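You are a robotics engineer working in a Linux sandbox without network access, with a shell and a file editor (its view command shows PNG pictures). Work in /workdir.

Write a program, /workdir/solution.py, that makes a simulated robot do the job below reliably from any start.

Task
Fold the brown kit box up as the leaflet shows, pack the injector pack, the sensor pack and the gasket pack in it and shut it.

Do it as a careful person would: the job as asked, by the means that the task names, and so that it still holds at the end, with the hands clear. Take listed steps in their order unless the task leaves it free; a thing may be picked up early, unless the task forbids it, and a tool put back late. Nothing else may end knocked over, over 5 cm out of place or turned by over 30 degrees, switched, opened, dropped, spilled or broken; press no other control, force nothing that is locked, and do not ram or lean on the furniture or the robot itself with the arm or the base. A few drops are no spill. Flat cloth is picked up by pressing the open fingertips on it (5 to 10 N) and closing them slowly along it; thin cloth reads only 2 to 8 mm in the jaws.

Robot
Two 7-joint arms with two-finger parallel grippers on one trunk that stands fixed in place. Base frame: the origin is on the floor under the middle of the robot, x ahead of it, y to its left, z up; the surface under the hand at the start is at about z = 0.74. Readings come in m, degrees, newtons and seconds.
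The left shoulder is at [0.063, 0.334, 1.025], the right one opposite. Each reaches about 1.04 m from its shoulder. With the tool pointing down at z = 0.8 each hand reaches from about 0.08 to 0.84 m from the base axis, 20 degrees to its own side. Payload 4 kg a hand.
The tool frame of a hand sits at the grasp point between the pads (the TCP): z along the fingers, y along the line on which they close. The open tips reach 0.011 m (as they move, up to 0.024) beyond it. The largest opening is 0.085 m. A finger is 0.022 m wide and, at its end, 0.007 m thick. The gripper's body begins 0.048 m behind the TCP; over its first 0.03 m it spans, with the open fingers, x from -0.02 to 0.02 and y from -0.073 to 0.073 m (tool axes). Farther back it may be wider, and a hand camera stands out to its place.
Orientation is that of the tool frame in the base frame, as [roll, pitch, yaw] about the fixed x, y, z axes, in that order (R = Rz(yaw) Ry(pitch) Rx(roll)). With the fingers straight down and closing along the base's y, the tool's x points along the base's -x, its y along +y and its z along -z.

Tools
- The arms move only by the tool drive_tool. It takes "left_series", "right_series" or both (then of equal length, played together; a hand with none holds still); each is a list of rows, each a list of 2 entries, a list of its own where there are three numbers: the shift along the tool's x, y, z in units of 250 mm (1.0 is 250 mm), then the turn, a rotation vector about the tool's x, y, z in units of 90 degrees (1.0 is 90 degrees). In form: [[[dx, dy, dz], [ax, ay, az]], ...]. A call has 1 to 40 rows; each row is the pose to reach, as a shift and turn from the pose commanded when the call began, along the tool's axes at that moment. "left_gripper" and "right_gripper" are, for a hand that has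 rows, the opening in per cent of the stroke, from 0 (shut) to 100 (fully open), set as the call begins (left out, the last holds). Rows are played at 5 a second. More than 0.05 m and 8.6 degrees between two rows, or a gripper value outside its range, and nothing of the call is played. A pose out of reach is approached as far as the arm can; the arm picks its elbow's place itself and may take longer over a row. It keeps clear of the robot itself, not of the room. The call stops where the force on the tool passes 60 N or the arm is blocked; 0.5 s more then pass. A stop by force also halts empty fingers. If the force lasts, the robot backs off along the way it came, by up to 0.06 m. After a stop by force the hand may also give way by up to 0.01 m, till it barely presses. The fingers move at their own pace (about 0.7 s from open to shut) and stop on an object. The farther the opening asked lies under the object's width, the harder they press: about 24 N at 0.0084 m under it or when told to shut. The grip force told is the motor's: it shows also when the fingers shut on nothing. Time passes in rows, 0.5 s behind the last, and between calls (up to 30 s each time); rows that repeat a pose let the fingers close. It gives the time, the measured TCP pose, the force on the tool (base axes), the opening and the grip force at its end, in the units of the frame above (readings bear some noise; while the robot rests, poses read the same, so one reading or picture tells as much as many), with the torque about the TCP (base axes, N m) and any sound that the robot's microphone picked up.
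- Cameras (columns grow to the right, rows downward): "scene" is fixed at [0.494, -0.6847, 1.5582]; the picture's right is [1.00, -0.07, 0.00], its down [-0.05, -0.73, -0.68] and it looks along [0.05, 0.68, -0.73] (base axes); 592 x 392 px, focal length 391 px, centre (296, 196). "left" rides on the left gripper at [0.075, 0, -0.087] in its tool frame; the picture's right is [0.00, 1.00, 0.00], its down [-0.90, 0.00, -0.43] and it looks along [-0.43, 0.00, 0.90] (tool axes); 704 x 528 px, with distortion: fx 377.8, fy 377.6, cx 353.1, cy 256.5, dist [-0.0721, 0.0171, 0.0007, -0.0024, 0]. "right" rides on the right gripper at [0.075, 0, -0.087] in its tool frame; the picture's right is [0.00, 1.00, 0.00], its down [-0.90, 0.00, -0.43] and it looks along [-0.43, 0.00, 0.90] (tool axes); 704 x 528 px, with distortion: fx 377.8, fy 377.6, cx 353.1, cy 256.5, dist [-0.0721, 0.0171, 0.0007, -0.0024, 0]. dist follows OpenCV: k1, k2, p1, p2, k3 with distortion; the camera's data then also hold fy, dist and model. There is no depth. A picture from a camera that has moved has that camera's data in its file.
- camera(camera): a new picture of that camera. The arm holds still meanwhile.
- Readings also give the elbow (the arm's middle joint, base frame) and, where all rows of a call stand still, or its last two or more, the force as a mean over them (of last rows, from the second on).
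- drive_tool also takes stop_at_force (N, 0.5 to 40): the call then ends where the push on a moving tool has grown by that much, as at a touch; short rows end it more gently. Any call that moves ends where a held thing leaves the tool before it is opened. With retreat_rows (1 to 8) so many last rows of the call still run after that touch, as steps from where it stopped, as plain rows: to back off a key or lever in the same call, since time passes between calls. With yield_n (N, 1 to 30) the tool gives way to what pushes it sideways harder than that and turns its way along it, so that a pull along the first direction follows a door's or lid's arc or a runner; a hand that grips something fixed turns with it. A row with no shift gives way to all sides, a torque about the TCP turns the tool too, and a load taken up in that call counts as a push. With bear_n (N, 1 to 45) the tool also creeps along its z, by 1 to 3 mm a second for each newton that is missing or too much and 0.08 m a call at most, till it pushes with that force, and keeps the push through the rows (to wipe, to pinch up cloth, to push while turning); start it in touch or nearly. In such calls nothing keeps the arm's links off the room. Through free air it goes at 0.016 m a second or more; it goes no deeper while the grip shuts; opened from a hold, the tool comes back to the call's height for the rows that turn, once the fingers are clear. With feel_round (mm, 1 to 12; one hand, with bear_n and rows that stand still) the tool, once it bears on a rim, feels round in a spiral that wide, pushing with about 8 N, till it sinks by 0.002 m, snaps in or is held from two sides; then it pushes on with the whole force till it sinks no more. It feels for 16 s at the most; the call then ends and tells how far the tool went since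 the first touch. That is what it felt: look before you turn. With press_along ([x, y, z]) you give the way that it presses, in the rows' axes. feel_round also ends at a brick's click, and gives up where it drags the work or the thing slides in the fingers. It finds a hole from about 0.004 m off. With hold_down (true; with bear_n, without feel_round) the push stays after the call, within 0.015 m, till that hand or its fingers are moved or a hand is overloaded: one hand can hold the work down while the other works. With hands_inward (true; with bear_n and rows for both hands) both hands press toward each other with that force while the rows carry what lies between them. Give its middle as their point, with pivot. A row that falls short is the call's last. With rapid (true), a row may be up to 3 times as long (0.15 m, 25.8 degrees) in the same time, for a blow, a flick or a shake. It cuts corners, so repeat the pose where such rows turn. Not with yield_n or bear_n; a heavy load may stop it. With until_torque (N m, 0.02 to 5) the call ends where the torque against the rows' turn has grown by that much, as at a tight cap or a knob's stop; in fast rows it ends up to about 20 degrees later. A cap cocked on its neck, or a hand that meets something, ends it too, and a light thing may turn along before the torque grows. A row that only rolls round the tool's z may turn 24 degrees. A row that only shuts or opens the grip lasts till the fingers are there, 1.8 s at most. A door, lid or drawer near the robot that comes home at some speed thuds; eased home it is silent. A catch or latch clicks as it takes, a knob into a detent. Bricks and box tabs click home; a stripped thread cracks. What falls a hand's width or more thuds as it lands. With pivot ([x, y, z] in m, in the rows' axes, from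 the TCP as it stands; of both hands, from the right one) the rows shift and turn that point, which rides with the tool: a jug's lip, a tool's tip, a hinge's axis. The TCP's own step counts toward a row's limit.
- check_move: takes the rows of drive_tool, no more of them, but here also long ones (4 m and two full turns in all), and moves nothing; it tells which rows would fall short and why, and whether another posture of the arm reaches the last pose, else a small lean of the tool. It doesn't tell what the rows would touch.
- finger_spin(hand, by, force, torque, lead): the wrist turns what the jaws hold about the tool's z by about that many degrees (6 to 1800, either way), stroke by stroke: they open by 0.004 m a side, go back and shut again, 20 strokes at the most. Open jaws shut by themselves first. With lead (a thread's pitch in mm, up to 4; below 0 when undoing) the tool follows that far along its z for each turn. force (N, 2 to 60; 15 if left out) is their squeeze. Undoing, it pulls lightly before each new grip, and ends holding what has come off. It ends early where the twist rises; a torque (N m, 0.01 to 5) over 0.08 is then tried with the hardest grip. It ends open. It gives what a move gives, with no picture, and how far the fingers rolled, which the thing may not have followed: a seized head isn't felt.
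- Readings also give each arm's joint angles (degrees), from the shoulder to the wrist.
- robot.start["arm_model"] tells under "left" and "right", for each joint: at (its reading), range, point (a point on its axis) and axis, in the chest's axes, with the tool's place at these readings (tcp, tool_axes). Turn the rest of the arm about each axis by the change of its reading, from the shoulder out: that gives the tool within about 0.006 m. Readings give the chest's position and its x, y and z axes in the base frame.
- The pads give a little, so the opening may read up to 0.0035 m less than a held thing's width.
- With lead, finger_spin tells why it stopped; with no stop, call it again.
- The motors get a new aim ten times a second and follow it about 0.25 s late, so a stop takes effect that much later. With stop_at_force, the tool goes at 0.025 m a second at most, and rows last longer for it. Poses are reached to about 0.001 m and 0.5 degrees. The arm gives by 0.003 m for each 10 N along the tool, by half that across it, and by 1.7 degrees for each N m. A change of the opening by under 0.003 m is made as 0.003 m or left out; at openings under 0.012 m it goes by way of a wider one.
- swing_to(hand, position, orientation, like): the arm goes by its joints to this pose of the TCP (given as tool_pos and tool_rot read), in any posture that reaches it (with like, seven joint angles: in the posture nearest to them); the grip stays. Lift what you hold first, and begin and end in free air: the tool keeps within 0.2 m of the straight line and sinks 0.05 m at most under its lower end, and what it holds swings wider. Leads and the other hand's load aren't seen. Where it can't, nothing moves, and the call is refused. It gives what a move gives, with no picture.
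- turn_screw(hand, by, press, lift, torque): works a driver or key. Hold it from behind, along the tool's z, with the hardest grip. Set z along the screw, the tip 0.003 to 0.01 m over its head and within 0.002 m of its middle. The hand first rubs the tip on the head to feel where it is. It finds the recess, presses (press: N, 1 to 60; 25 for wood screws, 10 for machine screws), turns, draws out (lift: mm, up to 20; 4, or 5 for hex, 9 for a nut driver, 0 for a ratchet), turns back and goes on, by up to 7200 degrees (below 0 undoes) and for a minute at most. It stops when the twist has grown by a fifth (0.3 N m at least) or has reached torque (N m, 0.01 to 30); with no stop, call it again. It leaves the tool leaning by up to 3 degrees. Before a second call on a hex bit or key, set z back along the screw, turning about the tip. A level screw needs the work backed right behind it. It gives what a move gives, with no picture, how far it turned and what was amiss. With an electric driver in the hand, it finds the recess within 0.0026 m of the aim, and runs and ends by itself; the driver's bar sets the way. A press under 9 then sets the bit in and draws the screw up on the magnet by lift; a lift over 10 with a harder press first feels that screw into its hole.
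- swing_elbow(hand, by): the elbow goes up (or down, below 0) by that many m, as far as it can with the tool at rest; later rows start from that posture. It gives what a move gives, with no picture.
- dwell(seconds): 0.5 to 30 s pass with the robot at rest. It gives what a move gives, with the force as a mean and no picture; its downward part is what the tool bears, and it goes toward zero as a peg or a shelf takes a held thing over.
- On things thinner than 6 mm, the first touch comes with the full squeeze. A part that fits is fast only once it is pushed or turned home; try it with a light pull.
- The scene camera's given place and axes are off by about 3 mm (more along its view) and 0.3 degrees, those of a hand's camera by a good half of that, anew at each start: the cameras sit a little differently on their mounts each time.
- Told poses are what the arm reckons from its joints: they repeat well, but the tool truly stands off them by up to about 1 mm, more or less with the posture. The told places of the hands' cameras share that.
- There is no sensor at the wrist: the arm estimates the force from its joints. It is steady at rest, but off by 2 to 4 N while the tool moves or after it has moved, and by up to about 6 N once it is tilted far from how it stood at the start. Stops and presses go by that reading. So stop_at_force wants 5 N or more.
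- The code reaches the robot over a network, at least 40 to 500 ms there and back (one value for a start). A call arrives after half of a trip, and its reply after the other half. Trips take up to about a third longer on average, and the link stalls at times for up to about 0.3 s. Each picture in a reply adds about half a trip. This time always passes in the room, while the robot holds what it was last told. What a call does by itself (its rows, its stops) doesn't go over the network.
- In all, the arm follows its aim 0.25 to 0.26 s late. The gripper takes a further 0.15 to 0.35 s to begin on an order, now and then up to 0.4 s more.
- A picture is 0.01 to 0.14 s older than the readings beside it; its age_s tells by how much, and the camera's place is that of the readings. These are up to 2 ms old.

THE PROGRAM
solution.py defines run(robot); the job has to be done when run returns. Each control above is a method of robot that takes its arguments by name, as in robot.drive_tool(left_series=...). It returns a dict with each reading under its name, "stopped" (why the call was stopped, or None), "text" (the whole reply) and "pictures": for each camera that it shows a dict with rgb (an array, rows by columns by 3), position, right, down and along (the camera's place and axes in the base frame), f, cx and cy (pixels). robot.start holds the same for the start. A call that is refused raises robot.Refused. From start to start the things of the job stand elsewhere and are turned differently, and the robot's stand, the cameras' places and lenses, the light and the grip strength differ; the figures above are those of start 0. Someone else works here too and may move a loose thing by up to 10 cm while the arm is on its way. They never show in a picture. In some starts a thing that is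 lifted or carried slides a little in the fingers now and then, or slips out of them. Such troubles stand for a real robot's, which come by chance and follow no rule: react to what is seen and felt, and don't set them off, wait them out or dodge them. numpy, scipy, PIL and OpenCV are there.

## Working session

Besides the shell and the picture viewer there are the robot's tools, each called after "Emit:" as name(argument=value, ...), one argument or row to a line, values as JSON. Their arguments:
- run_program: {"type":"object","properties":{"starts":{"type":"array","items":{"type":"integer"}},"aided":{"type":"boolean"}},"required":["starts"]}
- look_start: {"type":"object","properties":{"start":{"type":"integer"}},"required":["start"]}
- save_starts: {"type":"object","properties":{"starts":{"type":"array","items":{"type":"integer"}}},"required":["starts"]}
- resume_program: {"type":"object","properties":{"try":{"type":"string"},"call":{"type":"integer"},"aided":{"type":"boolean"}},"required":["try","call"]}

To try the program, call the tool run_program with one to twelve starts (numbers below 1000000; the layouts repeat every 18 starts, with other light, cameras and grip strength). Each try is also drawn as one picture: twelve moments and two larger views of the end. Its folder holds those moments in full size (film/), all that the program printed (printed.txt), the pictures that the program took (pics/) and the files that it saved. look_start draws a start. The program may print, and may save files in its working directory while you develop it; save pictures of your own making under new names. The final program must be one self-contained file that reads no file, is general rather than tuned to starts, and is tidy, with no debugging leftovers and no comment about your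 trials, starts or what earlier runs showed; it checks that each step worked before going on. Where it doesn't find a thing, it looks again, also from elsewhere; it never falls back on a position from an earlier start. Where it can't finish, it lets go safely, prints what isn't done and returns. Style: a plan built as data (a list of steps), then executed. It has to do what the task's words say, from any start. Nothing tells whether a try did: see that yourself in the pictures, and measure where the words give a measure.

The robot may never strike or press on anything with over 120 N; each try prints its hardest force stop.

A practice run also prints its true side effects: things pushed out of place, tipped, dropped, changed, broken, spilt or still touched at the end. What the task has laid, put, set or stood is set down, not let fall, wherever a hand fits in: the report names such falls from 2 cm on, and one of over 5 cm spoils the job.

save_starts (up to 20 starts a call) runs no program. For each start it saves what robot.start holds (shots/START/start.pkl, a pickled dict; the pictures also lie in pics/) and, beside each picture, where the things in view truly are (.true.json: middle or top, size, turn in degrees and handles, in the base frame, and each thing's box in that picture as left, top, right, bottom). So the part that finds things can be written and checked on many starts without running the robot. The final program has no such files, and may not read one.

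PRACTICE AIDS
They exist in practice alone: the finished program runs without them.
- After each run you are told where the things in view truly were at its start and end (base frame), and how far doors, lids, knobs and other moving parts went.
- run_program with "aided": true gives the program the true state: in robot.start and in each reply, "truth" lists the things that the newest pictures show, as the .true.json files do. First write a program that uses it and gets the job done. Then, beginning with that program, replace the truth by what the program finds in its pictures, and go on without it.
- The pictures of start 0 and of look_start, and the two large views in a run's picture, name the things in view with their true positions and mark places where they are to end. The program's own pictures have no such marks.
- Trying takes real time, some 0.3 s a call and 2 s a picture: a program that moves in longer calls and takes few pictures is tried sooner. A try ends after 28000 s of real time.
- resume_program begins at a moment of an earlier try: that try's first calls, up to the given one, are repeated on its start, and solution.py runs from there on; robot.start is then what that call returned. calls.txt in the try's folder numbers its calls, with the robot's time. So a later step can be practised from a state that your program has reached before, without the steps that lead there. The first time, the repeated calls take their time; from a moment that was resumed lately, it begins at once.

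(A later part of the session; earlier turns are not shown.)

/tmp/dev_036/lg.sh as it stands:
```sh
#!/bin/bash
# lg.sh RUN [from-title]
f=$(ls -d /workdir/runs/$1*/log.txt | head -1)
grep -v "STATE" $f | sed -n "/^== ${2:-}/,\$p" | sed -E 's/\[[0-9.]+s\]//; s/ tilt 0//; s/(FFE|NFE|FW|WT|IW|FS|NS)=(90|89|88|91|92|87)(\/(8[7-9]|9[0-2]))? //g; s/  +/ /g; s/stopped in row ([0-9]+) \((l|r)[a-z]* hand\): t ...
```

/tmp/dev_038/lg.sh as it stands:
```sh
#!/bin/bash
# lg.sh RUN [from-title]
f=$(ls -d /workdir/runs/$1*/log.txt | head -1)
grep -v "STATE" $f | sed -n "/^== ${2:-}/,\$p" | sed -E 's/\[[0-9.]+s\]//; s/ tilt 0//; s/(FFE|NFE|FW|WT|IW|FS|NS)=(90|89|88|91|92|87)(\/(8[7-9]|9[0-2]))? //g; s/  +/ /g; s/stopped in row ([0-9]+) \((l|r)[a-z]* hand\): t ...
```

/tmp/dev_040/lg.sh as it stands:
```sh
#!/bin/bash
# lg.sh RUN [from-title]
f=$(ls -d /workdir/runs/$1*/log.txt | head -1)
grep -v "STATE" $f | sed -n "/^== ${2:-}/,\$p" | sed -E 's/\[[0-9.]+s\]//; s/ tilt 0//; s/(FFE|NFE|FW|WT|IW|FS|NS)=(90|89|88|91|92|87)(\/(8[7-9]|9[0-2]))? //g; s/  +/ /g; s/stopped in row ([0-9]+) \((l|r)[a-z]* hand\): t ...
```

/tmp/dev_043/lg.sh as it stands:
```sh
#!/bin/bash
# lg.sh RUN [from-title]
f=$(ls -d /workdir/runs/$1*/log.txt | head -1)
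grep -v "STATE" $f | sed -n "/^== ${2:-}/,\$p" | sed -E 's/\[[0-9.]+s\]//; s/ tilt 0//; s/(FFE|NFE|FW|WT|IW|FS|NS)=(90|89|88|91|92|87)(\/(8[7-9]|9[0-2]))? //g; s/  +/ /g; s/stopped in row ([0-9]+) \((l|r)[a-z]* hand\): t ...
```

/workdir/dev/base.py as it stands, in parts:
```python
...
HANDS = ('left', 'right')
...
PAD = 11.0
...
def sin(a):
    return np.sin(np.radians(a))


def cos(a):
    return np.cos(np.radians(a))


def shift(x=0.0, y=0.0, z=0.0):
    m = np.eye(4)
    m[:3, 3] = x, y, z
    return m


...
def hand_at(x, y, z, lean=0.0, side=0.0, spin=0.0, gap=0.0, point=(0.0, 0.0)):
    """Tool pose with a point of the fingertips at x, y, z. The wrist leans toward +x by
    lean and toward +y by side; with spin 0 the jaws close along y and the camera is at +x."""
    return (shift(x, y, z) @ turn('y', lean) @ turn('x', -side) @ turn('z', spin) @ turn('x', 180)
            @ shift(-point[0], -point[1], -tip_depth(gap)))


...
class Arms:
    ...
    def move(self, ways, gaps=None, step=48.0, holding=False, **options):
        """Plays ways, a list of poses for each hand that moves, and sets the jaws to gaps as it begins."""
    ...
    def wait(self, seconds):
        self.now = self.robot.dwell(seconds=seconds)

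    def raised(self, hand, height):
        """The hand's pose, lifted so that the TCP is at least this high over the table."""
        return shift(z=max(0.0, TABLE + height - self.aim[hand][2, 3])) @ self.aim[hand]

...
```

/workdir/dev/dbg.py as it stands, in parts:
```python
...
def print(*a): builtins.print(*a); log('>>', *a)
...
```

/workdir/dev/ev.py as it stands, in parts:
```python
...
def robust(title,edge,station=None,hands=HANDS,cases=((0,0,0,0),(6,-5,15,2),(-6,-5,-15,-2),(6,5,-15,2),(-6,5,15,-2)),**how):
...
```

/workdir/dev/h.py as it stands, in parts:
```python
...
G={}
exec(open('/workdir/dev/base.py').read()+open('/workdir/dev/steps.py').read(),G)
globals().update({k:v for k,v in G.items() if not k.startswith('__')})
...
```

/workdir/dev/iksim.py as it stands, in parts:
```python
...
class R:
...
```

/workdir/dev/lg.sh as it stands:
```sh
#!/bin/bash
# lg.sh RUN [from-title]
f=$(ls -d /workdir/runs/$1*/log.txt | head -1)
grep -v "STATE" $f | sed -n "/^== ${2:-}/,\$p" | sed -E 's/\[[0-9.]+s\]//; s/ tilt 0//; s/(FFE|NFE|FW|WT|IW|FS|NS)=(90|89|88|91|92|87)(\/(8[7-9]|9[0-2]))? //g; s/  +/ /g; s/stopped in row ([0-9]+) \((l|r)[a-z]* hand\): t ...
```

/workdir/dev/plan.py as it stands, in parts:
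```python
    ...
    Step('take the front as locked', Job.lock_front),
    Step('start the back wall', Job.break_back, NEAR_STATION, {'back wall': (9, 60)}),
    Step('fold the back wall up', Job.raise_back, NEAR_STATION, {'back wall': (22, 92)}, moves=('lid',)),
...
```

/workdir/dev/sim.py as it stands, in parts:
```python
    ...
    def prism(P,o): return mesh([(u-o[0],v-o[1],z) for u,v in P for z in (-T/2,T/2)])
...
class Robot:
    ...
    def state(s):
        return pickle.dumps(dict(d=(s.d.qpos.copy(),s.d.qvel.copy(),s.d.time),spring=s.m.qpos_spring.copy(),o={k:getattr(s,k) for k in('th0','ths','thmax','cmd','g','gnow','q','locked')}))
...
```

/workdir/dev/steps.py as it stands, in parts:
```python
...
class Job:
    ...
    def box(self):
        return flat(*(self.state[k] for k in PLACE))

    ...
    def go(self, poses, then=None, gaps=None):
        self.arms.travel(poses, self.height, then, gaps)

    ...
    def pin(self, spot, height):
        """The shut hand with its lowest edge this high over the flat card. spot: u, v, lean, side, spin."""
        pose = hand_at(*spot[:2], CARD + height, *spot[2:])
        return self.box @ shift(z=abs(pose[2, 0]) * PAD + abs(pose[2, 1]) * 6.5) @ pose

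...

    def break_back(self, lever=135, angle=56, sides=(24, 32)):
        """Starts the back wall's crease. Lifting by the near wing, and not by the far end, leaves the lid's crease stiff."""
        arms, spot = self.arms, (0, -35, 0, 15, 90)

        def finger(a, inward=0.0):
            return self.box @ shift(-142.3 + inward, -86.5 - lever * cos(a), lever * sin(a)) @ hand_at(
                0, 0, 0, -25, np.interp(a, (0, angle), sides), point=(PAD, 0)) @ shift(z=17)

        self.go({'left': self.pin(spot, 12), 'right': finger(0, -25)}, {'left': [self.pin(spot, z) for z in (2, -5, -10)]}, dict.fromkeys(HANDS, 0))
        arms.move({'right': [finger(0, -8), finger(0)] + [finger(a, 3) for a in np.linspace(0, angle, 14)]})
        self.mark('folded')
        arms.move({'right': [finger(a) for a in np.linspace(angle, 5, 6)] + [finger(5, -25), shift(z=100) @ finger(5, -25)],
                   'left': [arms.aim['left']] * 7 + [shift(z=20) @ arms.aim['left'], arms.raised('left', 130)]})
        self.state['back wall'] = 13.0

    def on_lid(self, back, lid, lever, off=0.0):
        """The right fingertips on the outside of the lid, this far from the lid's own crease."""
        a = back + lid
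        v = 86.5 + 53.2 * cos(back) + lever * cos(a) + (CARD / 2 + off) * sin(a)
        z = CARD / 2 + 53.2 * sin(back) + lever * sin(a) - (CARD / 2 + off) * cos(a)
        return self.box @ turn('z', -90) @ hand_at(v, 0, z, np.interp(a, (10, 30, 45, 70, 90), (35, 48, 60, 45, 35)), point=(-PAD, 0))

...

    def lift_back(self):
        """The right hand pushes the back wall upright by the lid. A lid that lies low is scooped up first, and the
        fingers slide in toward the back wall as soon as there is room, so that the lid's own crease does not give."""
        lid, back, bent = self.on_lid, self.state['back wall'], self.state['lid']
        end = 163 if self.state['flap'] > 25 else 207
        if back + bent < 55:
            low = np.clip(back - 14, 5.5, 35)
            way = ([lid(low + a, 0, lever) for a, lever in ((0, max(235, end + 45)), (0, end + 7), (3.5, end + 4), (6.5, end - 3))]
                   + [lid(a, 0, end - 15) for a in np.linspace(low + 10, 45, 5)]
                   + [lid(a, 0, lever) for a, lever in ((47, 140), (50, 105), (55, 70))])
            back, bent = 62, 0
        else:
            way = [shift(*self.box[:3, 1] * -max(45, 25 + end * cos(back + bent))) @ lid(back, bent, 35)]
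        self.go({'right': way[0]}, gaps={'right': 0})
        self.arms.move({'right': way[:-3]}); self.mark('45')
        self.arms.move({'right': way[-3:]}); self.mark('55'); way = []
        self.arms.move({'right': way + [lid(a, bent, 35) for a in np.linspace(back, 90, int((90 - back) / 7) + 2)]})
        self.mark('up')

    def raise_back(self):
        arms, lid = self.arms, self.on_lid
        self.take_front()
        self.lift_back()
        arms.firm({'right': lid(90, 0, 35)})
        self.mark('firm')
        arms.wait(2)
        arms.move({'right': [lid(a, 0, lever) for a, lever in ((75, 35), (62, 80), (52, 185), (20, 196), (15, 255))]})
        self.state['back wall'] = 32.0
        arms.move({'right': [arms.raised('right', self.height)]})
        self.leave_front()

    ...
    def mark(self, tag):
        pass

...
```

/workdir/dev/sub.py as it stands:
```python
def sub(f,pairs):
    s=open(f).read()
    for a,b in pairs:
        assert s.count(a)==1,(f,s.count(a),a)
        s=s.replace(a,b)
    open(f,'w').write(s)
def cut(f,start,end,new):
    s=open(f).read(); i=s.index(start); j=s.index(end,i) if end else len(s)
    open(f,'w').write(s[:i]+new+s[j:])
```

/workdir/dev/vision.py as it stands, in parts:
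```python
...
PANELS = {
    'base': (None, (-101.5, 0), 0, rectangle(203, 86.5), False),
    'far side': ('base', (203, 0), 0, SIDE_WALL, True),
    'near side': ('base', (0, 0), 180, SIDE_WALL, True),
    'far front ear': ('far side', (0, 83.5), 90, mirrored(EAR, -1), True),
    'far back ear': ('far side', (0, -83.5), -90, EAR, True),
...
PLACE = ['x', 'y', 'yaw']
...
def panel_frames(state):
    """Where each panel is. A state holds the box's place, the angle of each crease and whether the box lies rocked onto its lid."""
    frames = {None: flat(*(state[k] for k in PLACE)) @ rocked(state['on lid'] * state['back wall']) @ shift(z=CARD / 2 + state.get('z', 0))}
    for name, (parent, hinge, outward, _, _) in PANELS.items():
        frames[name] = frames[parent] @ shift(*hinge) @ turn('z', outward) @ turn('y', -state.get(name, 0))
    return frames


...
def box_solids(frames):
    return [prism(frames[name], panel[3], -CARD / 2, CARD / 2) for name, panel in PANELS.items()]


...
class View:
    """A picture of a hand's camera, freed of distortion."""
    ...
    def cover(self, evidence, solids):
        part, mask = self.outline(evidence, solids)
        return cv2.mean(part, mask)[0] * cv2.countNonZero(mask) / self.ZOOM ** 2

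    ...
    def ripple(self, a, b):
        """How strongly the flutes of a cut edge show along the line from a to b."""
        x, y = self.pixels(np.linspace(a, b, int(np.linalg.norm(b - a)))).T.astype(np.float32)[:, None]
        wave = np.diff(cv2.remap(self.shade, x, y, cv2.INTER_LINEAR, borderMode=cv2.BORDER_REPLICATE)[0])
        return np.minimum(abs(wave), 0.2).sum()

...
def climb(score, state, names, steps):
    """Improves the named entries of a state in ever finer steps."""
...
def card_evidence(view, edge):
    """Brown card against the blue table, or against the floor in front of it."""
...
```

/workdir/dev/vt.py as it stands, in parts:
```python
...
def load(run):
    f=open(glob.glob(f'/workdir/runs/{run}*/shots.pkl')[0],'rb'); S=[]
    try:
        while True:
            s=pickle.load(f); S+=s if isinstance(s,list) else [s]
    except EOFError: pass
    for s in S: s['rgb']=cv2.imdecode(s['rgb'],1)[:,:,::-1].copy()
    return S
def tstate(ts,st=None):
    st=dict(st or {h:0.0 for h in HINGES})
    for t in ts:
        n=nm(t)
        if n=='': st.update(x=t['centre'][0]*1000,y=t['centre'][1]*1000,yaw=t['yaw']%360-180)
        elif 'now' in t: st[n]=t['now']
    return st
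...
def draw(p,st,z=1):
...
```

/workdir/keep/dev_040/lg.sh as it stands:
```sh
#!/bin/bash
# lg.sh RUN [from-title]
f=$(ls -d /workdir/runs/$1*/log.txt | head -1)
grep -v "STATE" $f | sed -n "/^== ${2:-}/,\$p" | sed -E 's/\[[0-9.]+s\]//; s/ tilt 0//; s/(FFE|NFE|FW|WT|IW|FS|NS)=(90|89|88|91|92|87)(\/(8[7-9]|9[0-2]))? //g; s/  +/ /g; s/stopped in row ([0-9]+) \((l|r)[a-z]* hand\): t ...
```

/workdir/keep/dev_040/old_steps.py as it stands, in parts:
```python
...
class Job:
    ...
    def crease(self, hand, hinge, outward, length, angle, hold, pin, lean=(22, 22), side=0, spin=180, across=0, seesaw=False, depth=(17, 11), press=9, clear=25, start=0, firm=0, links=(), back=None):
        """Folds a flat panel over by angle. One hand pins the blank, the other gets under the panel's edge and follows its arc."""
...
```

Emit:
resume_program(
  try="042_start21",
  call=135,
  aided=true,
)

```text
start 21: the program ran to its end; ended at 390 s after 75 calls; force stops 0; side effects: none; picture: runs/045_start21/film.png
truly, at the start (base frame, m): brown kit box middle [0.572, 0.078, 0.741], turned 178.0 degrees; injector pack middle [0.804, 0.256, 0.753], turned 174.0 degrees; brown kit box inside top [0.572, 0.077, 0.743], turned 178.0 degrees; sensor pack middle [0.506, 0.35, 0.753], turned 143.0 degrees; gasket pack middle [0.504, -0.47, 0.75], turned 150.0 degrees; brown kit box right front ear middle [0.448, 0.195, 0.741], turned to -0.0 degrees (shut 90.0, open 0.0); brown kit box lid flap middle [0.562, -0.246, 0.741], turned to 0.0 degrees (shut 90.0, open 0.0); brown kit box right lid wing middle [0.447, -0.142, 0.741], turned to 0.0 degrees (shut 90.0, open 0.0); brown kit box wall top middle [0.577, 0.221, 0.741], turned to -0.0 degrees (shut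 90.0, open 0.0); brown kit box lid middle [0.565, -0.143, 0.741], turned to 0.0 degrees (shut 90.0, open 0.0); brown kit box inner wall middle [0.578, 0.251, 0.741], turned to -0.0 degrees (shut 90.0, open 0.0); brown kit box front wall middle [0.576, 0.192, 0.741], turned to -0.0 degrees (shut 90.0, open 0.0); brown kit box right side middle [0.444, 0.083, 0.741], turned to 0.0 degrees (shut 90.0, open 0.0); brown kit box back wall middle [0.568, -0.035, 0.741], turned to -0.0 degrees (shut 90.0, open 0.0); brown kit box right back ear middle [0.441, -0.03, 0.741], turned to 0.0 degrees (shut 90.0, open 0.0); brown kit box left lid wing middle [0.682, -0.15, 0.741], turned to 0.0 degrees (shut 90.0, open 0.0)
truly, at the end (base frame, m): brown kit box middle [0.524, 0.1, 0.741], turned -178.0 degrees; injector pack middle [0.804, 0.256, 0.753], turned 174.0 degrees; brown kit box inside top [0.524, 0.098, 0.743], turned -178.0 degrees; sensor pack middle [0.511, 0.459, 0.753], turned 180.0 degrees; gasket pack middle [0.504, -0.47, 0.75], turned 150.0 degrees; brown kit box lid flap middle [0.531, -0.15, 0.911], turned to -23.5 degrees (shut 90.0, open 0.0); brown kit box lid middle [0.529, -0.081, 0.835], turned to 19.6 degrees (shut 90.0, open 0.0); brown kit box left lid wing middle [0.647, -0.08, 0.838], turned to 0.2 degrees (shut 90.0, open 0.0); brown kit box right lid wing middle [0.412, -0.086, 0.838], turned to 1.2 degrees (shut 90.0, open 0.0); brown kit box wall top middle [0.522, 0.183, 0.795], turned to 87.4 degrees (shut 90.0, open 0.0); brown kit box front wall middle [0.522, 0.186, 0.768], turned to 89.5 degrees (shut 90.0, open 0.0); brown kit box inner wall middle [0.522, 0.179, 0.769], turned to 91.8 degrees (shut 90.0, open 0.0); brown kit box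 left front ear middle [0.594, 0.185, 0.768], turned to 89.6 degrees (shut 90.0, open 0.0); brown kit box left back ear middle [0.599, 0.017, 0.768], turned to 87.2 degrees (shut 90.0, open 0.0); brown kit box back wall middle [0.527, -0.009, 0.756], turned to 33.0 degrees (shut 90.0, open 0.0); brown kit box right back ear middle [0.454, 0.013, 0.768], turned to 87.5 degrees (shut 90.0, open 0.0)
truly, parts that move: brown kit box right front ear turns from 90 (shut) to 0 (open) degrees: -0 at the start, -27.9 to 151.4 on the way, 89.6 at the end; brown kit box lid flap turns from 90 (shut) to 0 (open) degrees: 0 at the start, -23.6 to 0 on the way, -23.5 at the end; brown kit box right lid wing turns from 90 (shut) to 0 (open) degrees: 0 at the start, -1 to 8 on the way, 1.2 at the end; brown kit box wall top turns from 90 (shut) to 0 (open) degrees: -0 at the start, -0 to 98.5 on the way, 87.4 at the end; brown kit box lid turns from 90 (shut) to 0 (open) degrees: 0 at the start, -3 to 31.8 on the way, 19.6 at the end; brown kit box inner wall turns from 90 (shut) to 0 (open) degrees: -0 at the start, -0 to 109 on the way, 91.8 at the end; brown kit box front wall turns from 90 (shut) to 0 (open) degrees: -0 at the start, -0 to 90.5 on the way, 89.5 at the end; brown kit box right side turns from 90 (shut) to 0 (open) degrees: 0 at the start, 0 to 146.7 on the way, 89.2 at the end
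start the back wall: not yet right: back wall
The box is folded, packed and shut.
```

```bash
cd /workdir; dev/lg.sh 045 | sed -E 's/(FBE|NBE)=[0-9/]+ //g' | head -60
```

```text
== start the back wall #135 t=283 edge=402.0
 front #138 t=290 box [ 0.4 -0.6] 0.5 l[ 0 -1 1]g9.6 r[-2 3 1]g85.3
 fit #143 t=296 0.94 at (120,100,-0.3) err (0.3,-0.1,-0.3) 
 b0 #146 t=304 box [0.7 0.1] 0.3 l[-6 3 21]g0.0 r[-4 1 2]g0.0
 b1 #147 t=305 BW=5 NWG=2 box [1.7 0.1] 0.3 l[-6 3 21]g0.0 r[-2 2 -1]g0.0
 b2 #148 t=306 BW=10 NWG=4 box [ 1.7 -0.9] 0.3 l[-5 3 21]g0.0 r[-3 0 0]g0.0
 b3 #149 t=307 BW=14 NWG=6 box [ 1.7 -0.9] 0.3 l[-4 2 20]g0.0 r[-2 0 0]g0.0
 b4 #150 t=307 BW=19 NWG=7 box [ 1.7 -0.9] 1.3 l[-4 2 20]g0.0 r[-2 1 0]g0.0
 b5 #151 t=308 BW=26 NWG=8 box [ 1.7 -0.9] 1.3 l[-4 3 20]g0.0 r[-2 1 -1]g0.0
 b6 #152 t=309 BW=33 NWG=8 box [ 2.7 -0.9] 1.3 l[-3 2 21]g0.0 r[-2 0 1]g0.0
 b7 #153 t=310 BW=40 NWG=8 box [ 2.7 -0.9] 1.3 l[-3 2 20]g0.0 r[-3 0 0]g0.0
 b8 #154 t=310 BW=47 NWG=8 box [ 2.7 -0.9] 1.3 l[-3 2 20]g0.0 r[-4 -1 0]g0.0
 b9 #155 t=311 BW=54 NWG=8 box [ 2.7 -0.9] 1.3 l[-3 2 20]g0.0 r[-4 -1 -1]g0.0
 b10 #156 t=312 BW=62 NWG=8 box [ 2.7 -0.9] 1.3 l[-3 2 20]g0.0 r[-3 1 -1]g0.0
 b11 #157 t=313 BW=69 NWG=7 box [ 2.7 -0.9] 1.3 l[-2 2 20]g0.0 r[-3 1 0]g0.0
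 wait #158 t=315 BW=69 NWG=7 box [ 2.7 -0.9] 1.3 l[-2 2 20]g0.0 r[-3 1 0]g0.0
 fit #162 t=321 0.93 at (122,99,0.8) err (-0.2,0.2,-0.2) BW=6/8 
>> start the back wall: not yet right: back wall
 b0 #165 t=330 BW=8 box [ 0.2 -0.2] 0.2 l[-4 2 21]g0.0 r[-2 2 3]g0.0
 b1 #166 t=331 BW=12 box [ 0.2 -0.2] 0.2 l[-4 2 21]g0.0 r[0 3 0]g0.0
 b2 #167 t=332 BW=17 box [ 0.2 -0.2] 0.2 l[-4 2 21]g0.0 r[-2 2 0]g0.0
 b3 #168 t=333 BW=24 box [ 0.2 -0.2] 0.2 l[-3 2 21]g0.0 r[-3 1 -1]g0.0
 b4 #169 t=334 BW=31 box [ 0.2 -0.2] 0.2 l[-3 2 21]g0.0 r[-1 0 1]g0.0
 b5 #170 t=335 BW=37 NWG=2 box [ 1.2 -0.2] 0.2 l[-3 1 20]g0.0 r[-1 1 1]g0.0
 b6 #171 t=336 BW=43 NWG=2 box [ 1.2 -0.2] 0.2 l[-3 1 20]g0.0 r[-2 1 2]g0.0
 b7 #172 t=336 BW=49 NWG=3 box [ 1.2 -0.2] 0.2 l[-3 2 20]g0.0 r[-2 0 0]g0.0
 b8 #173 t=337 BW=56 NWG=4 box [ 1.2 -0.2] 0.2 l[-3 2 21]g0.0 r[-2 2 1]g0.0
 b9 #174 t=338 BW=62 NWG=5 box [ 1.2 -0.2] 0.2 l[-3 1 20]g0.0 r[-2 0 1]g0.0
 b10 #175 t=339 BW=68 NWG=5 box [ 1.2 -0.2] 0.2 l[-3 1 20]g0.0 r[-3 0 0]g0.0
 b11 #176 t=340 BW=75 NWG=5 box [ 1.2 -0.2] 1.2 l[-2 1 20]g0.0 r[-4 0 0]g0.0
 wait #177 t=342 BW=75 NWG=5 box [ 1.2 -0.2] 1.2 l[-2 2 20]g0.0 r[-4 0 0]g0.0
 fit #181 t=349 0.92 at (122,99,1.5) err (-0.5,0.2,-0.5) BW=26/27 
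== fold the back wall up #181 t=349 edge=402.0
 front #184 t=357 BW=27 box [ 0.5 -0.2] 0.5 l[ 0 -1 0]g9.6 r[-1 1 2]g85.3
 u0 #187 t=364 L=-1 NWG=1 box [-0.5 -0.2] 0.5 l[-2 0 0]g9.6 r[-2 -2 -2]g0.0
 u1 #188 t=365 NWG=1 box [-0.5 -0.2] 0.5 l[-1 0 0]g9.6 r[-3 -3 -3]g0.0
 u2 #189 t=366 NWG=1 box [-0.5 -0.2] 0.5 l[-1 0 0]g9.6 r[-3 -3 -4]g0.0
 u3 #190 t=366 L=2 NWG=1 box [-0.5 -0.2] 0.5 l[-1 1 0]g9.6 r[-3 -4 -2]g0.0
 u4 #191 t=367 L=2 NWG=1 box [-0.5 -0.2] 0.5 l[0 1 0]g9.6 r[-3 -5 -2]g0.0
 u5 #192 t=368 L=2 NWG=1 box [-0.5 0.8] 0.5 l[-1 -1 0]g9.6 r[-3 -3 -3]g0.0
 u6 #193 t=369 L=2 NWG=1 box [-0.5 -0.2] 0.5 l[-1 -1 1]g9.6 r[-3 -3 -2]g0.0
 u7 #194 t=370 L=2 NWG=1 box [-0.5 -0.2] 0.5 l[-1 0 1]g9.6 r[-4 -3 -1]g0.0
 u8 #195 t=370 L=3 NWG=1 box [0.6 2.8] 0.5 l[-1 3 1]g9.6 r[ -5 -10 5]g0.0
 u9 #196 t=371 F=-18 L=21 NWG=1 box [0.7 7.8] 0.5 l[-1 8 2]g9.6 r[ -3 -18 14]g0.0
 u10 #197 t=372 BW=44 F=-24 L=28 NWG=1 box [-0.5 -0.2] 0.5 l[-2 1 0]g9.6 r[-3 -5 -2]g0.0
 u11 #198 t=373 BW=50 L=28 NWG=1 box [-0.5 -0.2] 0.5 l[-2 1 1]g9.6 r[-3 -2 -1]g0.0
 u12 #199 t=374 BW=58 L=28 NWG=1 box [ 0.5 -0.2] 0.5 l[-1 1 0]g9.6 r[-1 -3 -2]g0.0
 u13 #200 t=374 BW=68 L=29 NWG=1 box [-0.5 -0.2] 0.5 l[-2 1 0]g9.6 r[-1 -3 -2]g0.0
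 u14 #201 t=375 BW=76 L=32 NWG=1 box [0.5 0.8] 0.5 l[ 0 1 -1]g9.6 r[-2 -3 -1]g0.0
 firm #203 t=376 BW=76 L=32 NWG=1 box [-0.5 0.8] 0.5 l[ 1 1 -1]g9.6 r[-2 -2 -1]g0.0
 fit #210 t=390 0.94 at (122,99,1.4) err (0.5,-0.8,-0.6) BW=31/33 L=21/20 F=0/-24 
>> The box is folded, packed and shut.
```

```bash
cd /workdir; cat > /tmp/e2.py <<'EOF'
exec(open('/workdir/dev/sub.py').read())
S='/workdir/dev/steps.py'
sub(S,[("np.interp(a, (10, 30, 45, 70, 90), (35, 48, 60, 45, 35))","np.interp(a, (10, 30, 55, 70, 90), (35, 47, 60, 48, 35))")])
cut(S,"    def break_back(self","    def on_lid(self",'''    def break_back(self, lever=118, angle=73):
        """Starts the back wall's crease. Lifting by the near wing, and not by the far end, leaves the lid's crease stiff."""
        arms, spot = self.arms, (0, -35, 0, 15, 90)

        def finger(a, inward=3.5):
            return (self.box @ shift(-142.3 + inward, -86.5 - lever * cos(a), lever * sin(a))
                    @ hand_at(0, 0, 0, -25, 24 + a / 6, point=(PAD, 0)) @ shift(z=18))

        self.go({'left': self.pin(spot, 12), 'right': finger(0, -25)}, {'left': [self.pin(spot, z) for z in (2, -5, -10)]}, dict.fromkeys(HANDS, 0))
        arms.move({'right': [finger(0, -8), finger(0, 0)] + [finger(a) for a in np.linspace(0, angle, 18)]})
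        self.mark('folded')
        arms.wait(1)
        arms.move({'right': [finger(a) for a in np.linspace(angle, 26, 8)] + [finger(26, -25), shift(z=100) @ finger(26, -25)],
                   'left': [arms.aim['left']] * 9 + [shift(z=20) @ arms.aim['left'], arms.raised('left', 130)]})
        self.state['back wall'] = 22.0

''')
cut(S,"    def lift_back(self):","    def raise_back(self):",'''    def lift_back(self):
        """The right hand pushes the back wall upright by the lid. A lid that lies low is scooped up first, and the
        fingers slide in toward the back wall once there is room for the hand, so that the lid's own crease does not give."""
        lid, back, bent = self.on_lid, self.state['back wall'], self.state['lid']
        end = 163 if self.state['flap'] > 25 else 207
        if back + bent < 62:
            low = np.clip(back - 14, 5.5, 40)
            way = ([lid(low + a, 0, lever) for a, lever in ((0, max(235, end + 45)), (0, end + 7), (3.5, end + 4), (6.5, end - 3))]
                   + [lid(a, 0, end - 15) for a in np.linspace(low + 10, 55, 6)]
                   + [lid(a, 0, lever) for a, lever in ((57, 140), (58, 105), (60, 70))])
            back, bent = 63, 0
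        else:
            way = [shift(*self.box[:3, 1] * -max(45, 25 + end * cos(back + bent))) @ lid(back, bent, 35)]
        self.go({'right': way[0]}, gaps={'right': 0})
        self.arms.move({'right': way[:-3]}); self.mark('55')
        self.arms.move({'right': way[-3:]}); self.mark('60'); way = []
        self.arms.move({'right': way + [lid(a, bent, 35) for a in np.linspace(back, 90, int((90 - back) / 7) + 2)]})
        self.mark('up')

''')
sub('/workdir/dev/plan.py',[("{'back wall': (9, 60)}","{'back wall': (14, 60)}")])
EOF
python3 /tmp/e2.py; python3 /tmp/k2.py;  cat > /tmp/k3.py <<'EOF'
__name__='x'
exec(open('/workdir/dev/ev.py').read())
for edge in (300,400,450):
    R.gaps=[]; print(edge,robust('start the back wall',edge),'%.0f'%min(R.gaps)[0],min(R.gaps)[1])
EOF
python3 /tmp/k3.py; python3 dev/mk.py "resume=042_start21:start the back wall"
```

```text
300 fold the back wall up  l d[376,512] s 31 j6> 29 j7  37 dq  7| r d[337,608] s 18 j6> 32 j7  57 dq 13| 104 finger/finger
300 shut the lid  l d[354,532] s 20 j6> 16 j7  71 dq  8| r d[349,588] s 19 j6> 29 j7  68 dq 10| 104 finger/finger
350 fold the back wall up  l d[425,552] s 35 j6> 34 j7  31 dq  6| r d[387,635] s 23 j6> 37 j7  63 dq 11| 104 finger/finger
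350 shut the lid  l d[403,572] s 24 j6> 23 j7  73 dq  6| r d[399,618] s 23 j6> 35 j7  70 dq  9| 104 finger/finger
400 fold the back wall up  l d[475,594] s 32 j6> 40 j7  28 dq  6| r d[437,665] s 26 j6> 42 j7  67 dq 10| 104 finger/finger
400 shut the lid  l d[453,615] s 27 j6> 29 j7  76 dq  6| r d[449,650] s 26 j6> 40 j7  72 dq  8| 104 finger/finger
450 fold the back wall up  l d[526,637] s 28 j6> 46 j7  25 dq  6| r d[487,698] s 28 j6> 48 j7  71 dq  8| 104 finger/finger
450 shut the lid  l d[502,658] s 28 j6> 35 j7  80 dq  6| r d[499,685] s 27 j6> 46 j7  75 dq  7| 104 finger/finger
300  l d[382,512] s 20 j6> 16 j7 106 dq  9| r d[357,608] s 26 j6> 35 j7 127 dq  7| 67 wrist/camera
400  l d[482,594] s 28 j6> 32 j7 101 dq  8| r d[371,665] s 23 j6> 29 j7 114 dq  9| 67 wrist/camera
450  l d[532,637] s 28 j6> 39 j7 101 dq  8| r d[388,698] s 23 j6> 27 j7 105 dq 12| 67 wrist/camera
resume 042_start21 call 135
1226 lines
```

Emit:
resume_program(
  try="042_start21",
  call=135,
  aided=true,
)

```text
start 21: the program ran to its end; ended at 622 s after 148 calls; force stops 0; side effects: none; picture: runs/046_start21/film.png
truly, at the start (base frame, m): brown kit box middle [0.572, 0.078, 0.741], turned 178.0 degrees; injector pack middle [0.804, 0.256, 0.753], turned 174.0 degrees; brown kit box inside top [0.572, 0.077, 0.743], turned 178.0 degrees; sensor pack middle [0.506, 0.35, 0.753], turned 143.0 degrees; gasket pack middle [0.504, -0.47, 0.75], turned 150.0 degrees; brown kit box right front ear middle [0.448, 0.195, 0.741], turned to -0.0 degrees (shut 90.0, open 0.0); brown kit box lid flap middle [0.562, -0.246, 0.741], turned to 0.0 degrees (shut 90.0, open 0.0); brown kit box right lid wing middle [0.447, -0.142, 0.741], turned to 0.0 degrees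 (shut 90.0, open 0.0); brown kit box wall top middle [0.577, 0.221, 0.741], turned to -0.0 degrees (shut 90.0, open 0.0); brown kit box lid middle [0.565, -0.143, 0.741], turned to 0.0 degrees (shut 90.0, open 0.0); brown kit box inner wall middle [0.578, 0.251, 0.741], turned to -0.0 degrees (shut 90.0, open 0.0); brown kit box front wall middle [0.576, 0.192, 0.741], turned to -0.0 degrees (shut 90.0, open 0.0); brown kit box right side middle [0.444, 0.083, 0.741], turned to 0.0 degrees (shut 90.0, open 0.0); brown kit box back wall middle [0.568, -0.035, 0.741], turned to -0.0 degrees (shut 90.0, open 0.0); brown kit box right back ear middle [0.441, -0.03, 0.741], turned to 0.0 degrees (shut 90.0, open 0.0); brown kit box left lid wing middle [0.682, -0.15, 0.741], turned to 0.0 degrees (shut 90.0, open 0.0)
truly, at the end (base frame, m): brown kit box middle [0.533, 0.052, 0.741], turned -180.0 degrees; brown kit box wall top middle [0.533, 0.135, 0.795], turned to 85.8 degrees (shut 90.0, open 0.0); brown kit box back wall middle [0.533, -0.036, 0.768], turned to 87.6 degrees (shut 90.0, open 0.0); brown kit box left back ear middle [0.605, -0.031, 0.768], turned to 89.5 degrees (shut 90.0, open 0.0); brown kit box lid flap middle [0.533, 0.127, 0.772], turned to 87.4 degrees (shut 90.0, open 0.0); brown kit box front wall middle [0.533, 0.139, 0.768], turned to 89.5 degrees (shut 90.0, open 0.0); brown kit box inner wall middle [0.533, 0.132, 0.769], turned to 93.4 degrees (shut 90.0, open 0.0); brown kit box lid middle [0.533, 0.045, 0.795], turned to 92.3 degrees (shut 90.0, open 0.0); brown kit box left front ear middle [0.605, 0.135, 0.768], turned to 89.6 degrees (shut 90.0, open 0.0); brown kit box left lid wing middle [0.629, 0.048, 0.774], turned to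 93.8 degrees (shut 90.0, open 0.0); brown kit box left side middle [0.634, 0.052, 0.768], turned to 89.8 degrees (shut 90.0, open 0.0); brown kit box right lid wing middle [0.438, 0.048, 0.774], turned to 94.8 degrees (shut 90.0, open 0.0); brown kit box right side middle [0.431, 0.052, 0.768], turned to 89.3 degrees (shut 90.0, open 0.0); kit box leaflet middle [0.941, -0.068, 0.873], turned -81.0 degrees
truly, parts that move: brown kit box right front ear turns from 90 (shut) to 0 (open) degrees: -0 at the start, -0 to 89.6 on the way, 89.6 at the end; brown kit box lid flap turns from 90 (shut) to 0 (open) degrees: 0 at the start, 0 to 108.7 on the way, 87.4 at the end; brown kit box right lid wing turns from 90 (shut) to 0 (open) degrees: 0 at the start, 0 to 166.7 on the way, 94.8 at the end; brown kit box wall top turns from 90 (shut) to 0 (open) degrees: -0 at the start, -0 to 89.5 on the way, 85.8 at the end; brown kit box lid turns from 90 (shut) to 0 (open) degrees: 0 at the start, -1.1 to 92.3 on the way, 92.3 at the end; brown kit box inner wall turns from 90 (shut) to 0 (open) degrees: -0 at the start, -0 to 94.1 on the way, 93.4 at the end; brown kit box front wall turns from 90 (shut) to 0 (open) degrees: -0 at the start, -0 to 90.1 on the way, 89.5 at the end; brown kit box right side turns from 90 (shut) to 0 (open) degrees: 0 at the start, 0 to 89.3 on the way, 89.3 at the end
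The box is folded, packed and shut.
```

```bash
cd /workdir; dev/lg.sh 046 | sed -E 's/(FBE|NBE|IW|WT)=[0-9/]+ //g' | head -90
```

```text
== start the back wall #135 t=283 edge=402.0
 front #138 t=290 box [0.4 0.4] 0.5 l[ 0 -1 1]g9.6 r[-2 3 1]g85.3
 fit #143 t=296 0.94 at (121,100,-0.3) err (-0.3,0.3,-0.3) 
 folded #145 t=307 BW=67 L=8 NWG=7 box [ 2.3 -1.3] 1.3 l[-3 1 19]g0.0 r[-3 0 3]g0.0
 fit #150 t=315 0.93 at (122,100,0.9) err (0.2,-0.4,-0.1) BW=22/24 
== fold the back wall up #150 t=315 edge=402.0
 front #153 t=323 BW=24 box [-0.2 0.4] 0.1 l[-2 0 1]g9.6 r[-1 2 1]g85.3
 55 #155 t=331 L=5 NWG=1 box [-0.2 0.4] 0.1 l[-1 0 0]g9.6 r[-3 -5 -3]g0.0
 60 #156 t=332 BW=54 L=10 NWG=1 box [-0.2 0.4] 0.1 l[0 1 0]g9.6 r[-2 -4 -1]g0.0
 up #157 t=334 BW=86 L=9 NWG=1 box [-0.2 0.4] 0.1 l[-1 1 0]g9.6 r[-2 -5 -1]g0.0
 firm #157 t=334 BW=86 L=9 NWG=1 box [-0.2 0.4] 0.1 l[-1 1 0]g9.6 r[-2 -5 -1]g0.0
 fit #164 t=346 0.92 at (122,100,0.7) err (0.2,0.3,-0.3) BW=28/32 L=8/3 
== fold the far wing in #164 t=346 edge=402.0
 front #167 t=357 BW=32 L=3 box [-0.2 -0.3] 0.3 l[-1 -1 0]g9.6 r[0 1 2]g85.3
 fit #172 t=363 0.87 at (48,121,0.0) err (0.0,-0.3,0.0) BW=25/31 L=10/2 
 set #174 t=375 BW=28 FWG=38 NWG=1 box [ 2.2 -2. ] -1.0 tilt 28 l[-1 2 22]g86.8 r[ 8 -2 -1]g0.0
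 folded #176 t=382 BW=28 FWG=164 NWG=1 box [ 3.2 -2. ] -1.0 tilt 28 l[-3 2 22]g86.8 r[ 1 -2 2]g0.0
 ! #177 held-left l10
 fit #181 t=389 0.91 at (51,119,-1.4) err (-0.7,0.2,-0.4) BW=35/30 L=-7/2 FWG=94/94 
== fold the near wing in #181 t=389 edge=402.0
 front #184 t=398 BW=30 FWG=94 box [ 0.7 -0.2] 0.4 l[-2 2 0]g9.6 r[-1 1 2]g85.3
 fit #189 t=404 0.93 at (121,100,-0.2) err (0.0,0.6,-0.2) BW=28/29 FWG=94/94 
 set #190 t=413 BW=28 FWG=94 NWG=1 box [ 0. -0.1] 0.2 tilt 29 l[ 0 -1 1]g0.0 r[-7 -2 17]g0.0
 folded #192 t=422 BW=29 FWG=94 NWG=167 box [4.2 0.9] -0.8 tilt 29 l[-4 0 2]g0.0 r[-4 -2 16]g0.0
 fit #196 t=428 0.93 at (123,99,-0.8) ONLID err (-0.0,-1.6,0.2) BW=28/29 FWG=94/94 NWG=97 
== fold the tuck flap in #196 t=428 edge=402.0
 front #199 t=436 BW=29 FWG=94 box [-0. 1.6] -0.2 tilt 29 l[-3 -2 0]g9.6 r[0 2 2]g84.8
 based #200 t=439 BW=28 FWG=94 box [-0.2 -0.9] -0.2 l[-1 -1 0]g9.6 r[0 2 2]g84.8
 fit #205 t=444 0.90 at (54,67,-0.4) err (0.2,0.2,-0.4) BW=28/28 FWG=94/94 NWG=96/95 
 set #206 t=454 BW=28 FWG=94 NWG=95 box [-0.2 -0.5] 0.4 tilt 28 l[-3 4 16]g0.0 r[-1 -3 0]g0.0
 folded #208 t=461 BW=28 FWG=94 F=101 NWG=95 box [7. 0.6] -0.6 tilt 28 l[ 1 2 12]g0.0 r[-3 -6 -1]g0.0
 fit #212 t=468 0.93 at (60,69,-1.2) err (-0.5,-0.3,-0.2) BW=29/30 FWG=94/94 NWG=94/95 F=58/56 
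== pack the injector pack #212 t=468 edge=402.0
 front #215 t=476 BW=30 FWG=94 F=56 box [0.5 0.3] 0.2 l[-1 -1 0]g9.6 r[-1 2 1]g85.3
 fit #220 t=482 0.93 at (130,50,-0.1) err (0.0,-0.1,-0.1) BW=29/29 FWG=94/94 NWG=95/95 F=57/56 
 packs inj [804.2 256.3] e[0.2 0.3 0.3]
 packs inj [804. 255.2] e[-0. -0.8 -0.4]
 held #228 t=496 FWG=94 F=56 L=2 NWG=95 box [-0. 0.1] 0.1 l[-1 -1 1]g39.3 r[-1 1 1]g85.3
 down #230 t=501 BW=29 FWG=94 F=56 L=2 NWG=95 box [-0. 0.1] 0.1 l[-1 -1 1]g39.3 r[0 2 1]g85.3
 packs inj [712.6 439.2] e[-0.4 -0.8 0. ]
 held #236 t=511 BW=29 FWG=94 F=56 L=2 NWG=95 box [-0. 0.1] 0.1 l[ 1 -1 0]g39.3 r[0 2 1]g85.3
 down #238 t=520 BW=29 L=2 box [-0. 0.1] 0.1 l[-2 -1 2]g39.3 r[-1 2 2]g85.3
 fit #242 t=525 0.94 at (130,50,-0.1) err (0.0,-0.1,-0.1) BW=29/29 FWG=94/94 NWG=95/95 F=57/56 
== pack the sensor pack #242 t=525 edge=402.0
 packs sen [511.5 458.2] e[ 0.5 -0.8 0. ]
 held #247 t=535 BW=29 FWG=94 F=56 L=2 NWG=95 box [-0. 0.1] 0.1 l[-1 0 1]g46.8 r[-1 2 1]g85.3
 down #249 t=543 BW=29 L=2 NWG=95 box [-0. 0.1] 0.1 l[ 0 -2 2]g46.8 r[-1 2 1]g85.3
 fit #253 t=548 0.94 at (130,50,-0.2) err (0.0,-0.1,-0.2) BW=29/29 FWG=94/94 NWG=95/95 F=58/56 
== pack the gasket pack #253 t=548 edge=402.0
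 packs gas [ 504.3 -470.8] e[ 0.3 -0.8 0. ]
 held #258 t=558 BW=29 FWG=94 F=56 L=2 NWG=95 box [-0. 0.1] 0.2 l[-1 -1 0]g84.8 r[-1 1 3]g50.4
 down #260 t=568 BW=29 FWG=94 L=2 NWG=95 box [-0. 0.1] 0.2 l[-1 -2 0]g84.8 r[0 1 4]g50.4
 fit #264 t=574 0.94 at (130,50,-0.2) err (0.0,-0.1,-0.2) BW=29/29 FWG=94/94 NWG=95/95 F=57/56 
 packs sen [485.8 69.2] e[-4.2 2.2 1. ]
== shut the lid #264 t=574 edge=402.0
 55 #267 t=587 BW=51 FWG=94 F=56 L=6 NWG=95 box [-0. 0.1] 0.2 l[0 1 1]g60.1 r[-2 -5 -4]g0.0
 60 #268 t=588 BW=56 FWG=94 F=56 L=7 NWG=95 box [-0. 0.1] 0.2 l[0 1 0]g60.1 r[-2 -3 -1]g0.0
 up #269 t=590 BW=86 FWG=94 F=55 L=8 NWG=95 box [1. 0.1] 0.2 l[ 0 1 -1]g60.1 r[-2 -2 -1]g0.0
 lid #271 t=593 BW=90 FWG=94 F=55 L=56 NWG=95 box [1. 2.1] 0.2 l[ 0 2 -1]g60.1 r[-5 -5 11]g0.0
 flap #272 t=598 BW=90 FWG=94 F=56 L=65 NWG=95 box [1. 2.1] 0.2 l[ 0 -1 -1]g40.0 r[-3 -3 8]g0.0
 back #273 t=599 BW=90 FWG=94 F=57 L=65 NWG=95 box [1. 2.1] 0.2 l[1 0 0]g40.0 r[ 0 -1 -2]g0.0
 push #274 t=601 BW=90 FWG=94 F=106 L=66 NWG=95 box [1. 0.1] 0.2 l[1 5 1]g40.3 r[-1 -6 -1]g0.0
 in #275 t=603 BW=90 FWG=94 F=109 L=78 NWG=95 box [1. 0.1] 0.2 l[1 3 1]g40.3 r[-2 -6 0]g0.0
 off #276 t=604 BW=88 FWG=94 F=94 L=79 NWG=95 box [1. 9.1] 1.2 l[ 1 -2 0]g40.0 r[-2 -1 -1]g0.0
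 down #277 t=607 BW=88 FWG=94 F=88 L=92 NWG=95 box [1. 2.1] 0.2 l[1 0 1]g40.0 r[-2 -1 -1]g0.0
 left #279 t=612 BW=88 FWG=94 F=87 L=92 NWG=95 box [1. 2.1] 0.2 l[ 1 1 -1]g40.0 r[-1 -1 -2]g0.0
 wait #280 t=617 BW=88 FWG=94 F=87 L=92 NWG=95 box [1. 2.1] 0.2 l[ 1 1 -1]g40.0 r[-1 -1 -2]g0.0
 fit #283 t=621 0.93 at (131,52,-0.1) err (-0.2,-0.0,-0.1) BW=88/88 L=91/92 FWG=100/94 NWG=104/95 F=87/87 
>> The box is folded, packed and shut.
```

```bash
cd /workdir; cp -r dev keep/dev_046; cat dev/vt.py; cat > /tmp/v1.py <<'EOF'
import sys
__name__='x'
exec(open('/workdir/dev/vt.py').read())
EOF
```

```text
import pickle,time,sys,glob
exec(open('/workdir/dev/base.py').read()); exec(open('/workdir/dev/vision.py').read())
np.set_printoptions(precision=1,suppress=True,linewidth=200)
def nm(t): return t['name'].replace('brown kit box','').strip().replace('left','far').replace('right','near').replace('lid wing','wing').replace('lid flap','flap')
def short(k): return {'far wing': 'FWG', 'near wing': 'NWG'}.get(k) or ''.join(w[0] for w in k.split()).upper()
def load(run):
    f=open(glob.glob(f'/workdir/runs/{run}*/shots.pkl')[0],'rb'); S=[]
    try:
        while True:
            s=pickle.load(f); S+=s if isinstance(s,list) else [s]
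    except EOFError: pass
    for s in S: s['rgb']=cv2.imdecode(s['rgb'],1)[:,:,::-1].copy()
    return S
def tstate(ts,st=None):
    st=dict(st or {h:0.0 for h in HINGES})
    for t in ts:
        n=nm(t)
        if n=='': st.update(x=t['centre'][0]*1000,y=t['centre'][1]*1000,yaw=t['yaw']%360-180)
        elif 'now' in t: st[n]=t['now']
    return st
def und(p):
    lens = np.array([[p['f'], 0, p['cx']], [0, p.get('fy', p['f']), p['cy']], [0, 0, 1]])
    return cv2.undistort(p['rgb'], lens, np.array(p.get('dist', np.zeros(5)), float))
def draw(p,st,z=1):
    v=View(p); im=cv2.resize(und(p)[:,:,::-1],None,fx=z,fy=z,interpolation=cv2.INTER_CUBIC)
    im=(255*(im/255)**0.8).astype(np.uint8)
    if st:
      F=panel_frames(st)
      for n,pp in PANELS.items():
        q=v.pixels(prism(F[n],pp[3],0,0)[:len(pp[3])])
        cv2.polylines(im,[np.int32(((q+.5)*z-.5)*16)],True,(0,0,255),1,cv2.LINE_AA,4)
    return im
```

```bash
cd /workdir; cat > /tmp/v1.py <<'EOF'
exec(open('/workdir/dev/vt.py').read())
S=load('046')
pairs=[(S[i],S[i+1]) for i in range(len(S)-1) if S[i]['hand']=='left' and S[i+1]['hand']=='right' and S[i+1]['call']==S[i]['call']+1]
ims=[]
for a,b in pairs:
    if b['call'] not in (164,172,181,189): continue
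    V=[View(p,np.zeros(3)) for p in (a,b)]
    T=tstate(a['truth']+b['truth'],dict(b['state'])); T['on lid']=0
    maps=[card_evidence(v,402) for v in V]
    def score(t):
        fr=panel_frames(t); so=box_solids(fr)
        rims=[prism(fr[n],p[3][:2],0,0)[:2] for n,p in PANELS.items() if p[4] and abs(fr[n][2,2])<0.7]
        return sum(v.cover(e,so)+12*sum(v.ripple(*r) for r in rims) for v,e in zip(V,maps))
    out=[]
    for L in (-8,-4,0,3,6,10,15):
        s=climb(score,{**T,'lid':L,'back wall':T['back wall']-0.75*(L-T['lid'])},PLACE+['back wall'],(3,1.5,.7,.3)); out.append((L,round(s['back wall']),score(s)))
    m=max(o[2] for o in out); print(b['call'],'true',T['back wall'],T['lid'],[(l,bw,round(s-m)) for l,bw,s in out])
    if b['call']==172: ims=[draw(a,T),draw(b,T)]
cv2.imwrite('/tmp/v.png',np.hstack(ims))
EOF
python3 /tmp/v1.py
```

```text
164 true 32.0 3.4 [(-8, 35, -85), (-4, 33, -55), (0, 31, -55), (3, 29, -51), (6, 28, -40), (10, 26, 0), (15, 23, -15)]
172 true 30.8 2.4 [(-8, 34, 0), (-4, 32, -32), (0, 30, -99), (3, 28, -164), (6, 26, -210), (10, 24, -207), (15, 21, -231)]
181 true 30.0 2.0 [(-8, 34, 0), (-4, 31, -58), (0, 28, -154), (3, 26, -222), (6, 25, -293), (10, 22, -288), (15, 20, -256)]
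189 true 29.0 1.9 [(-8, 33, -36), (-4, 30, 0), (0, 27, -24), (3, 26, -38), (6, 24, -51), (10, 22, -87), (15, 19, -104)]
```

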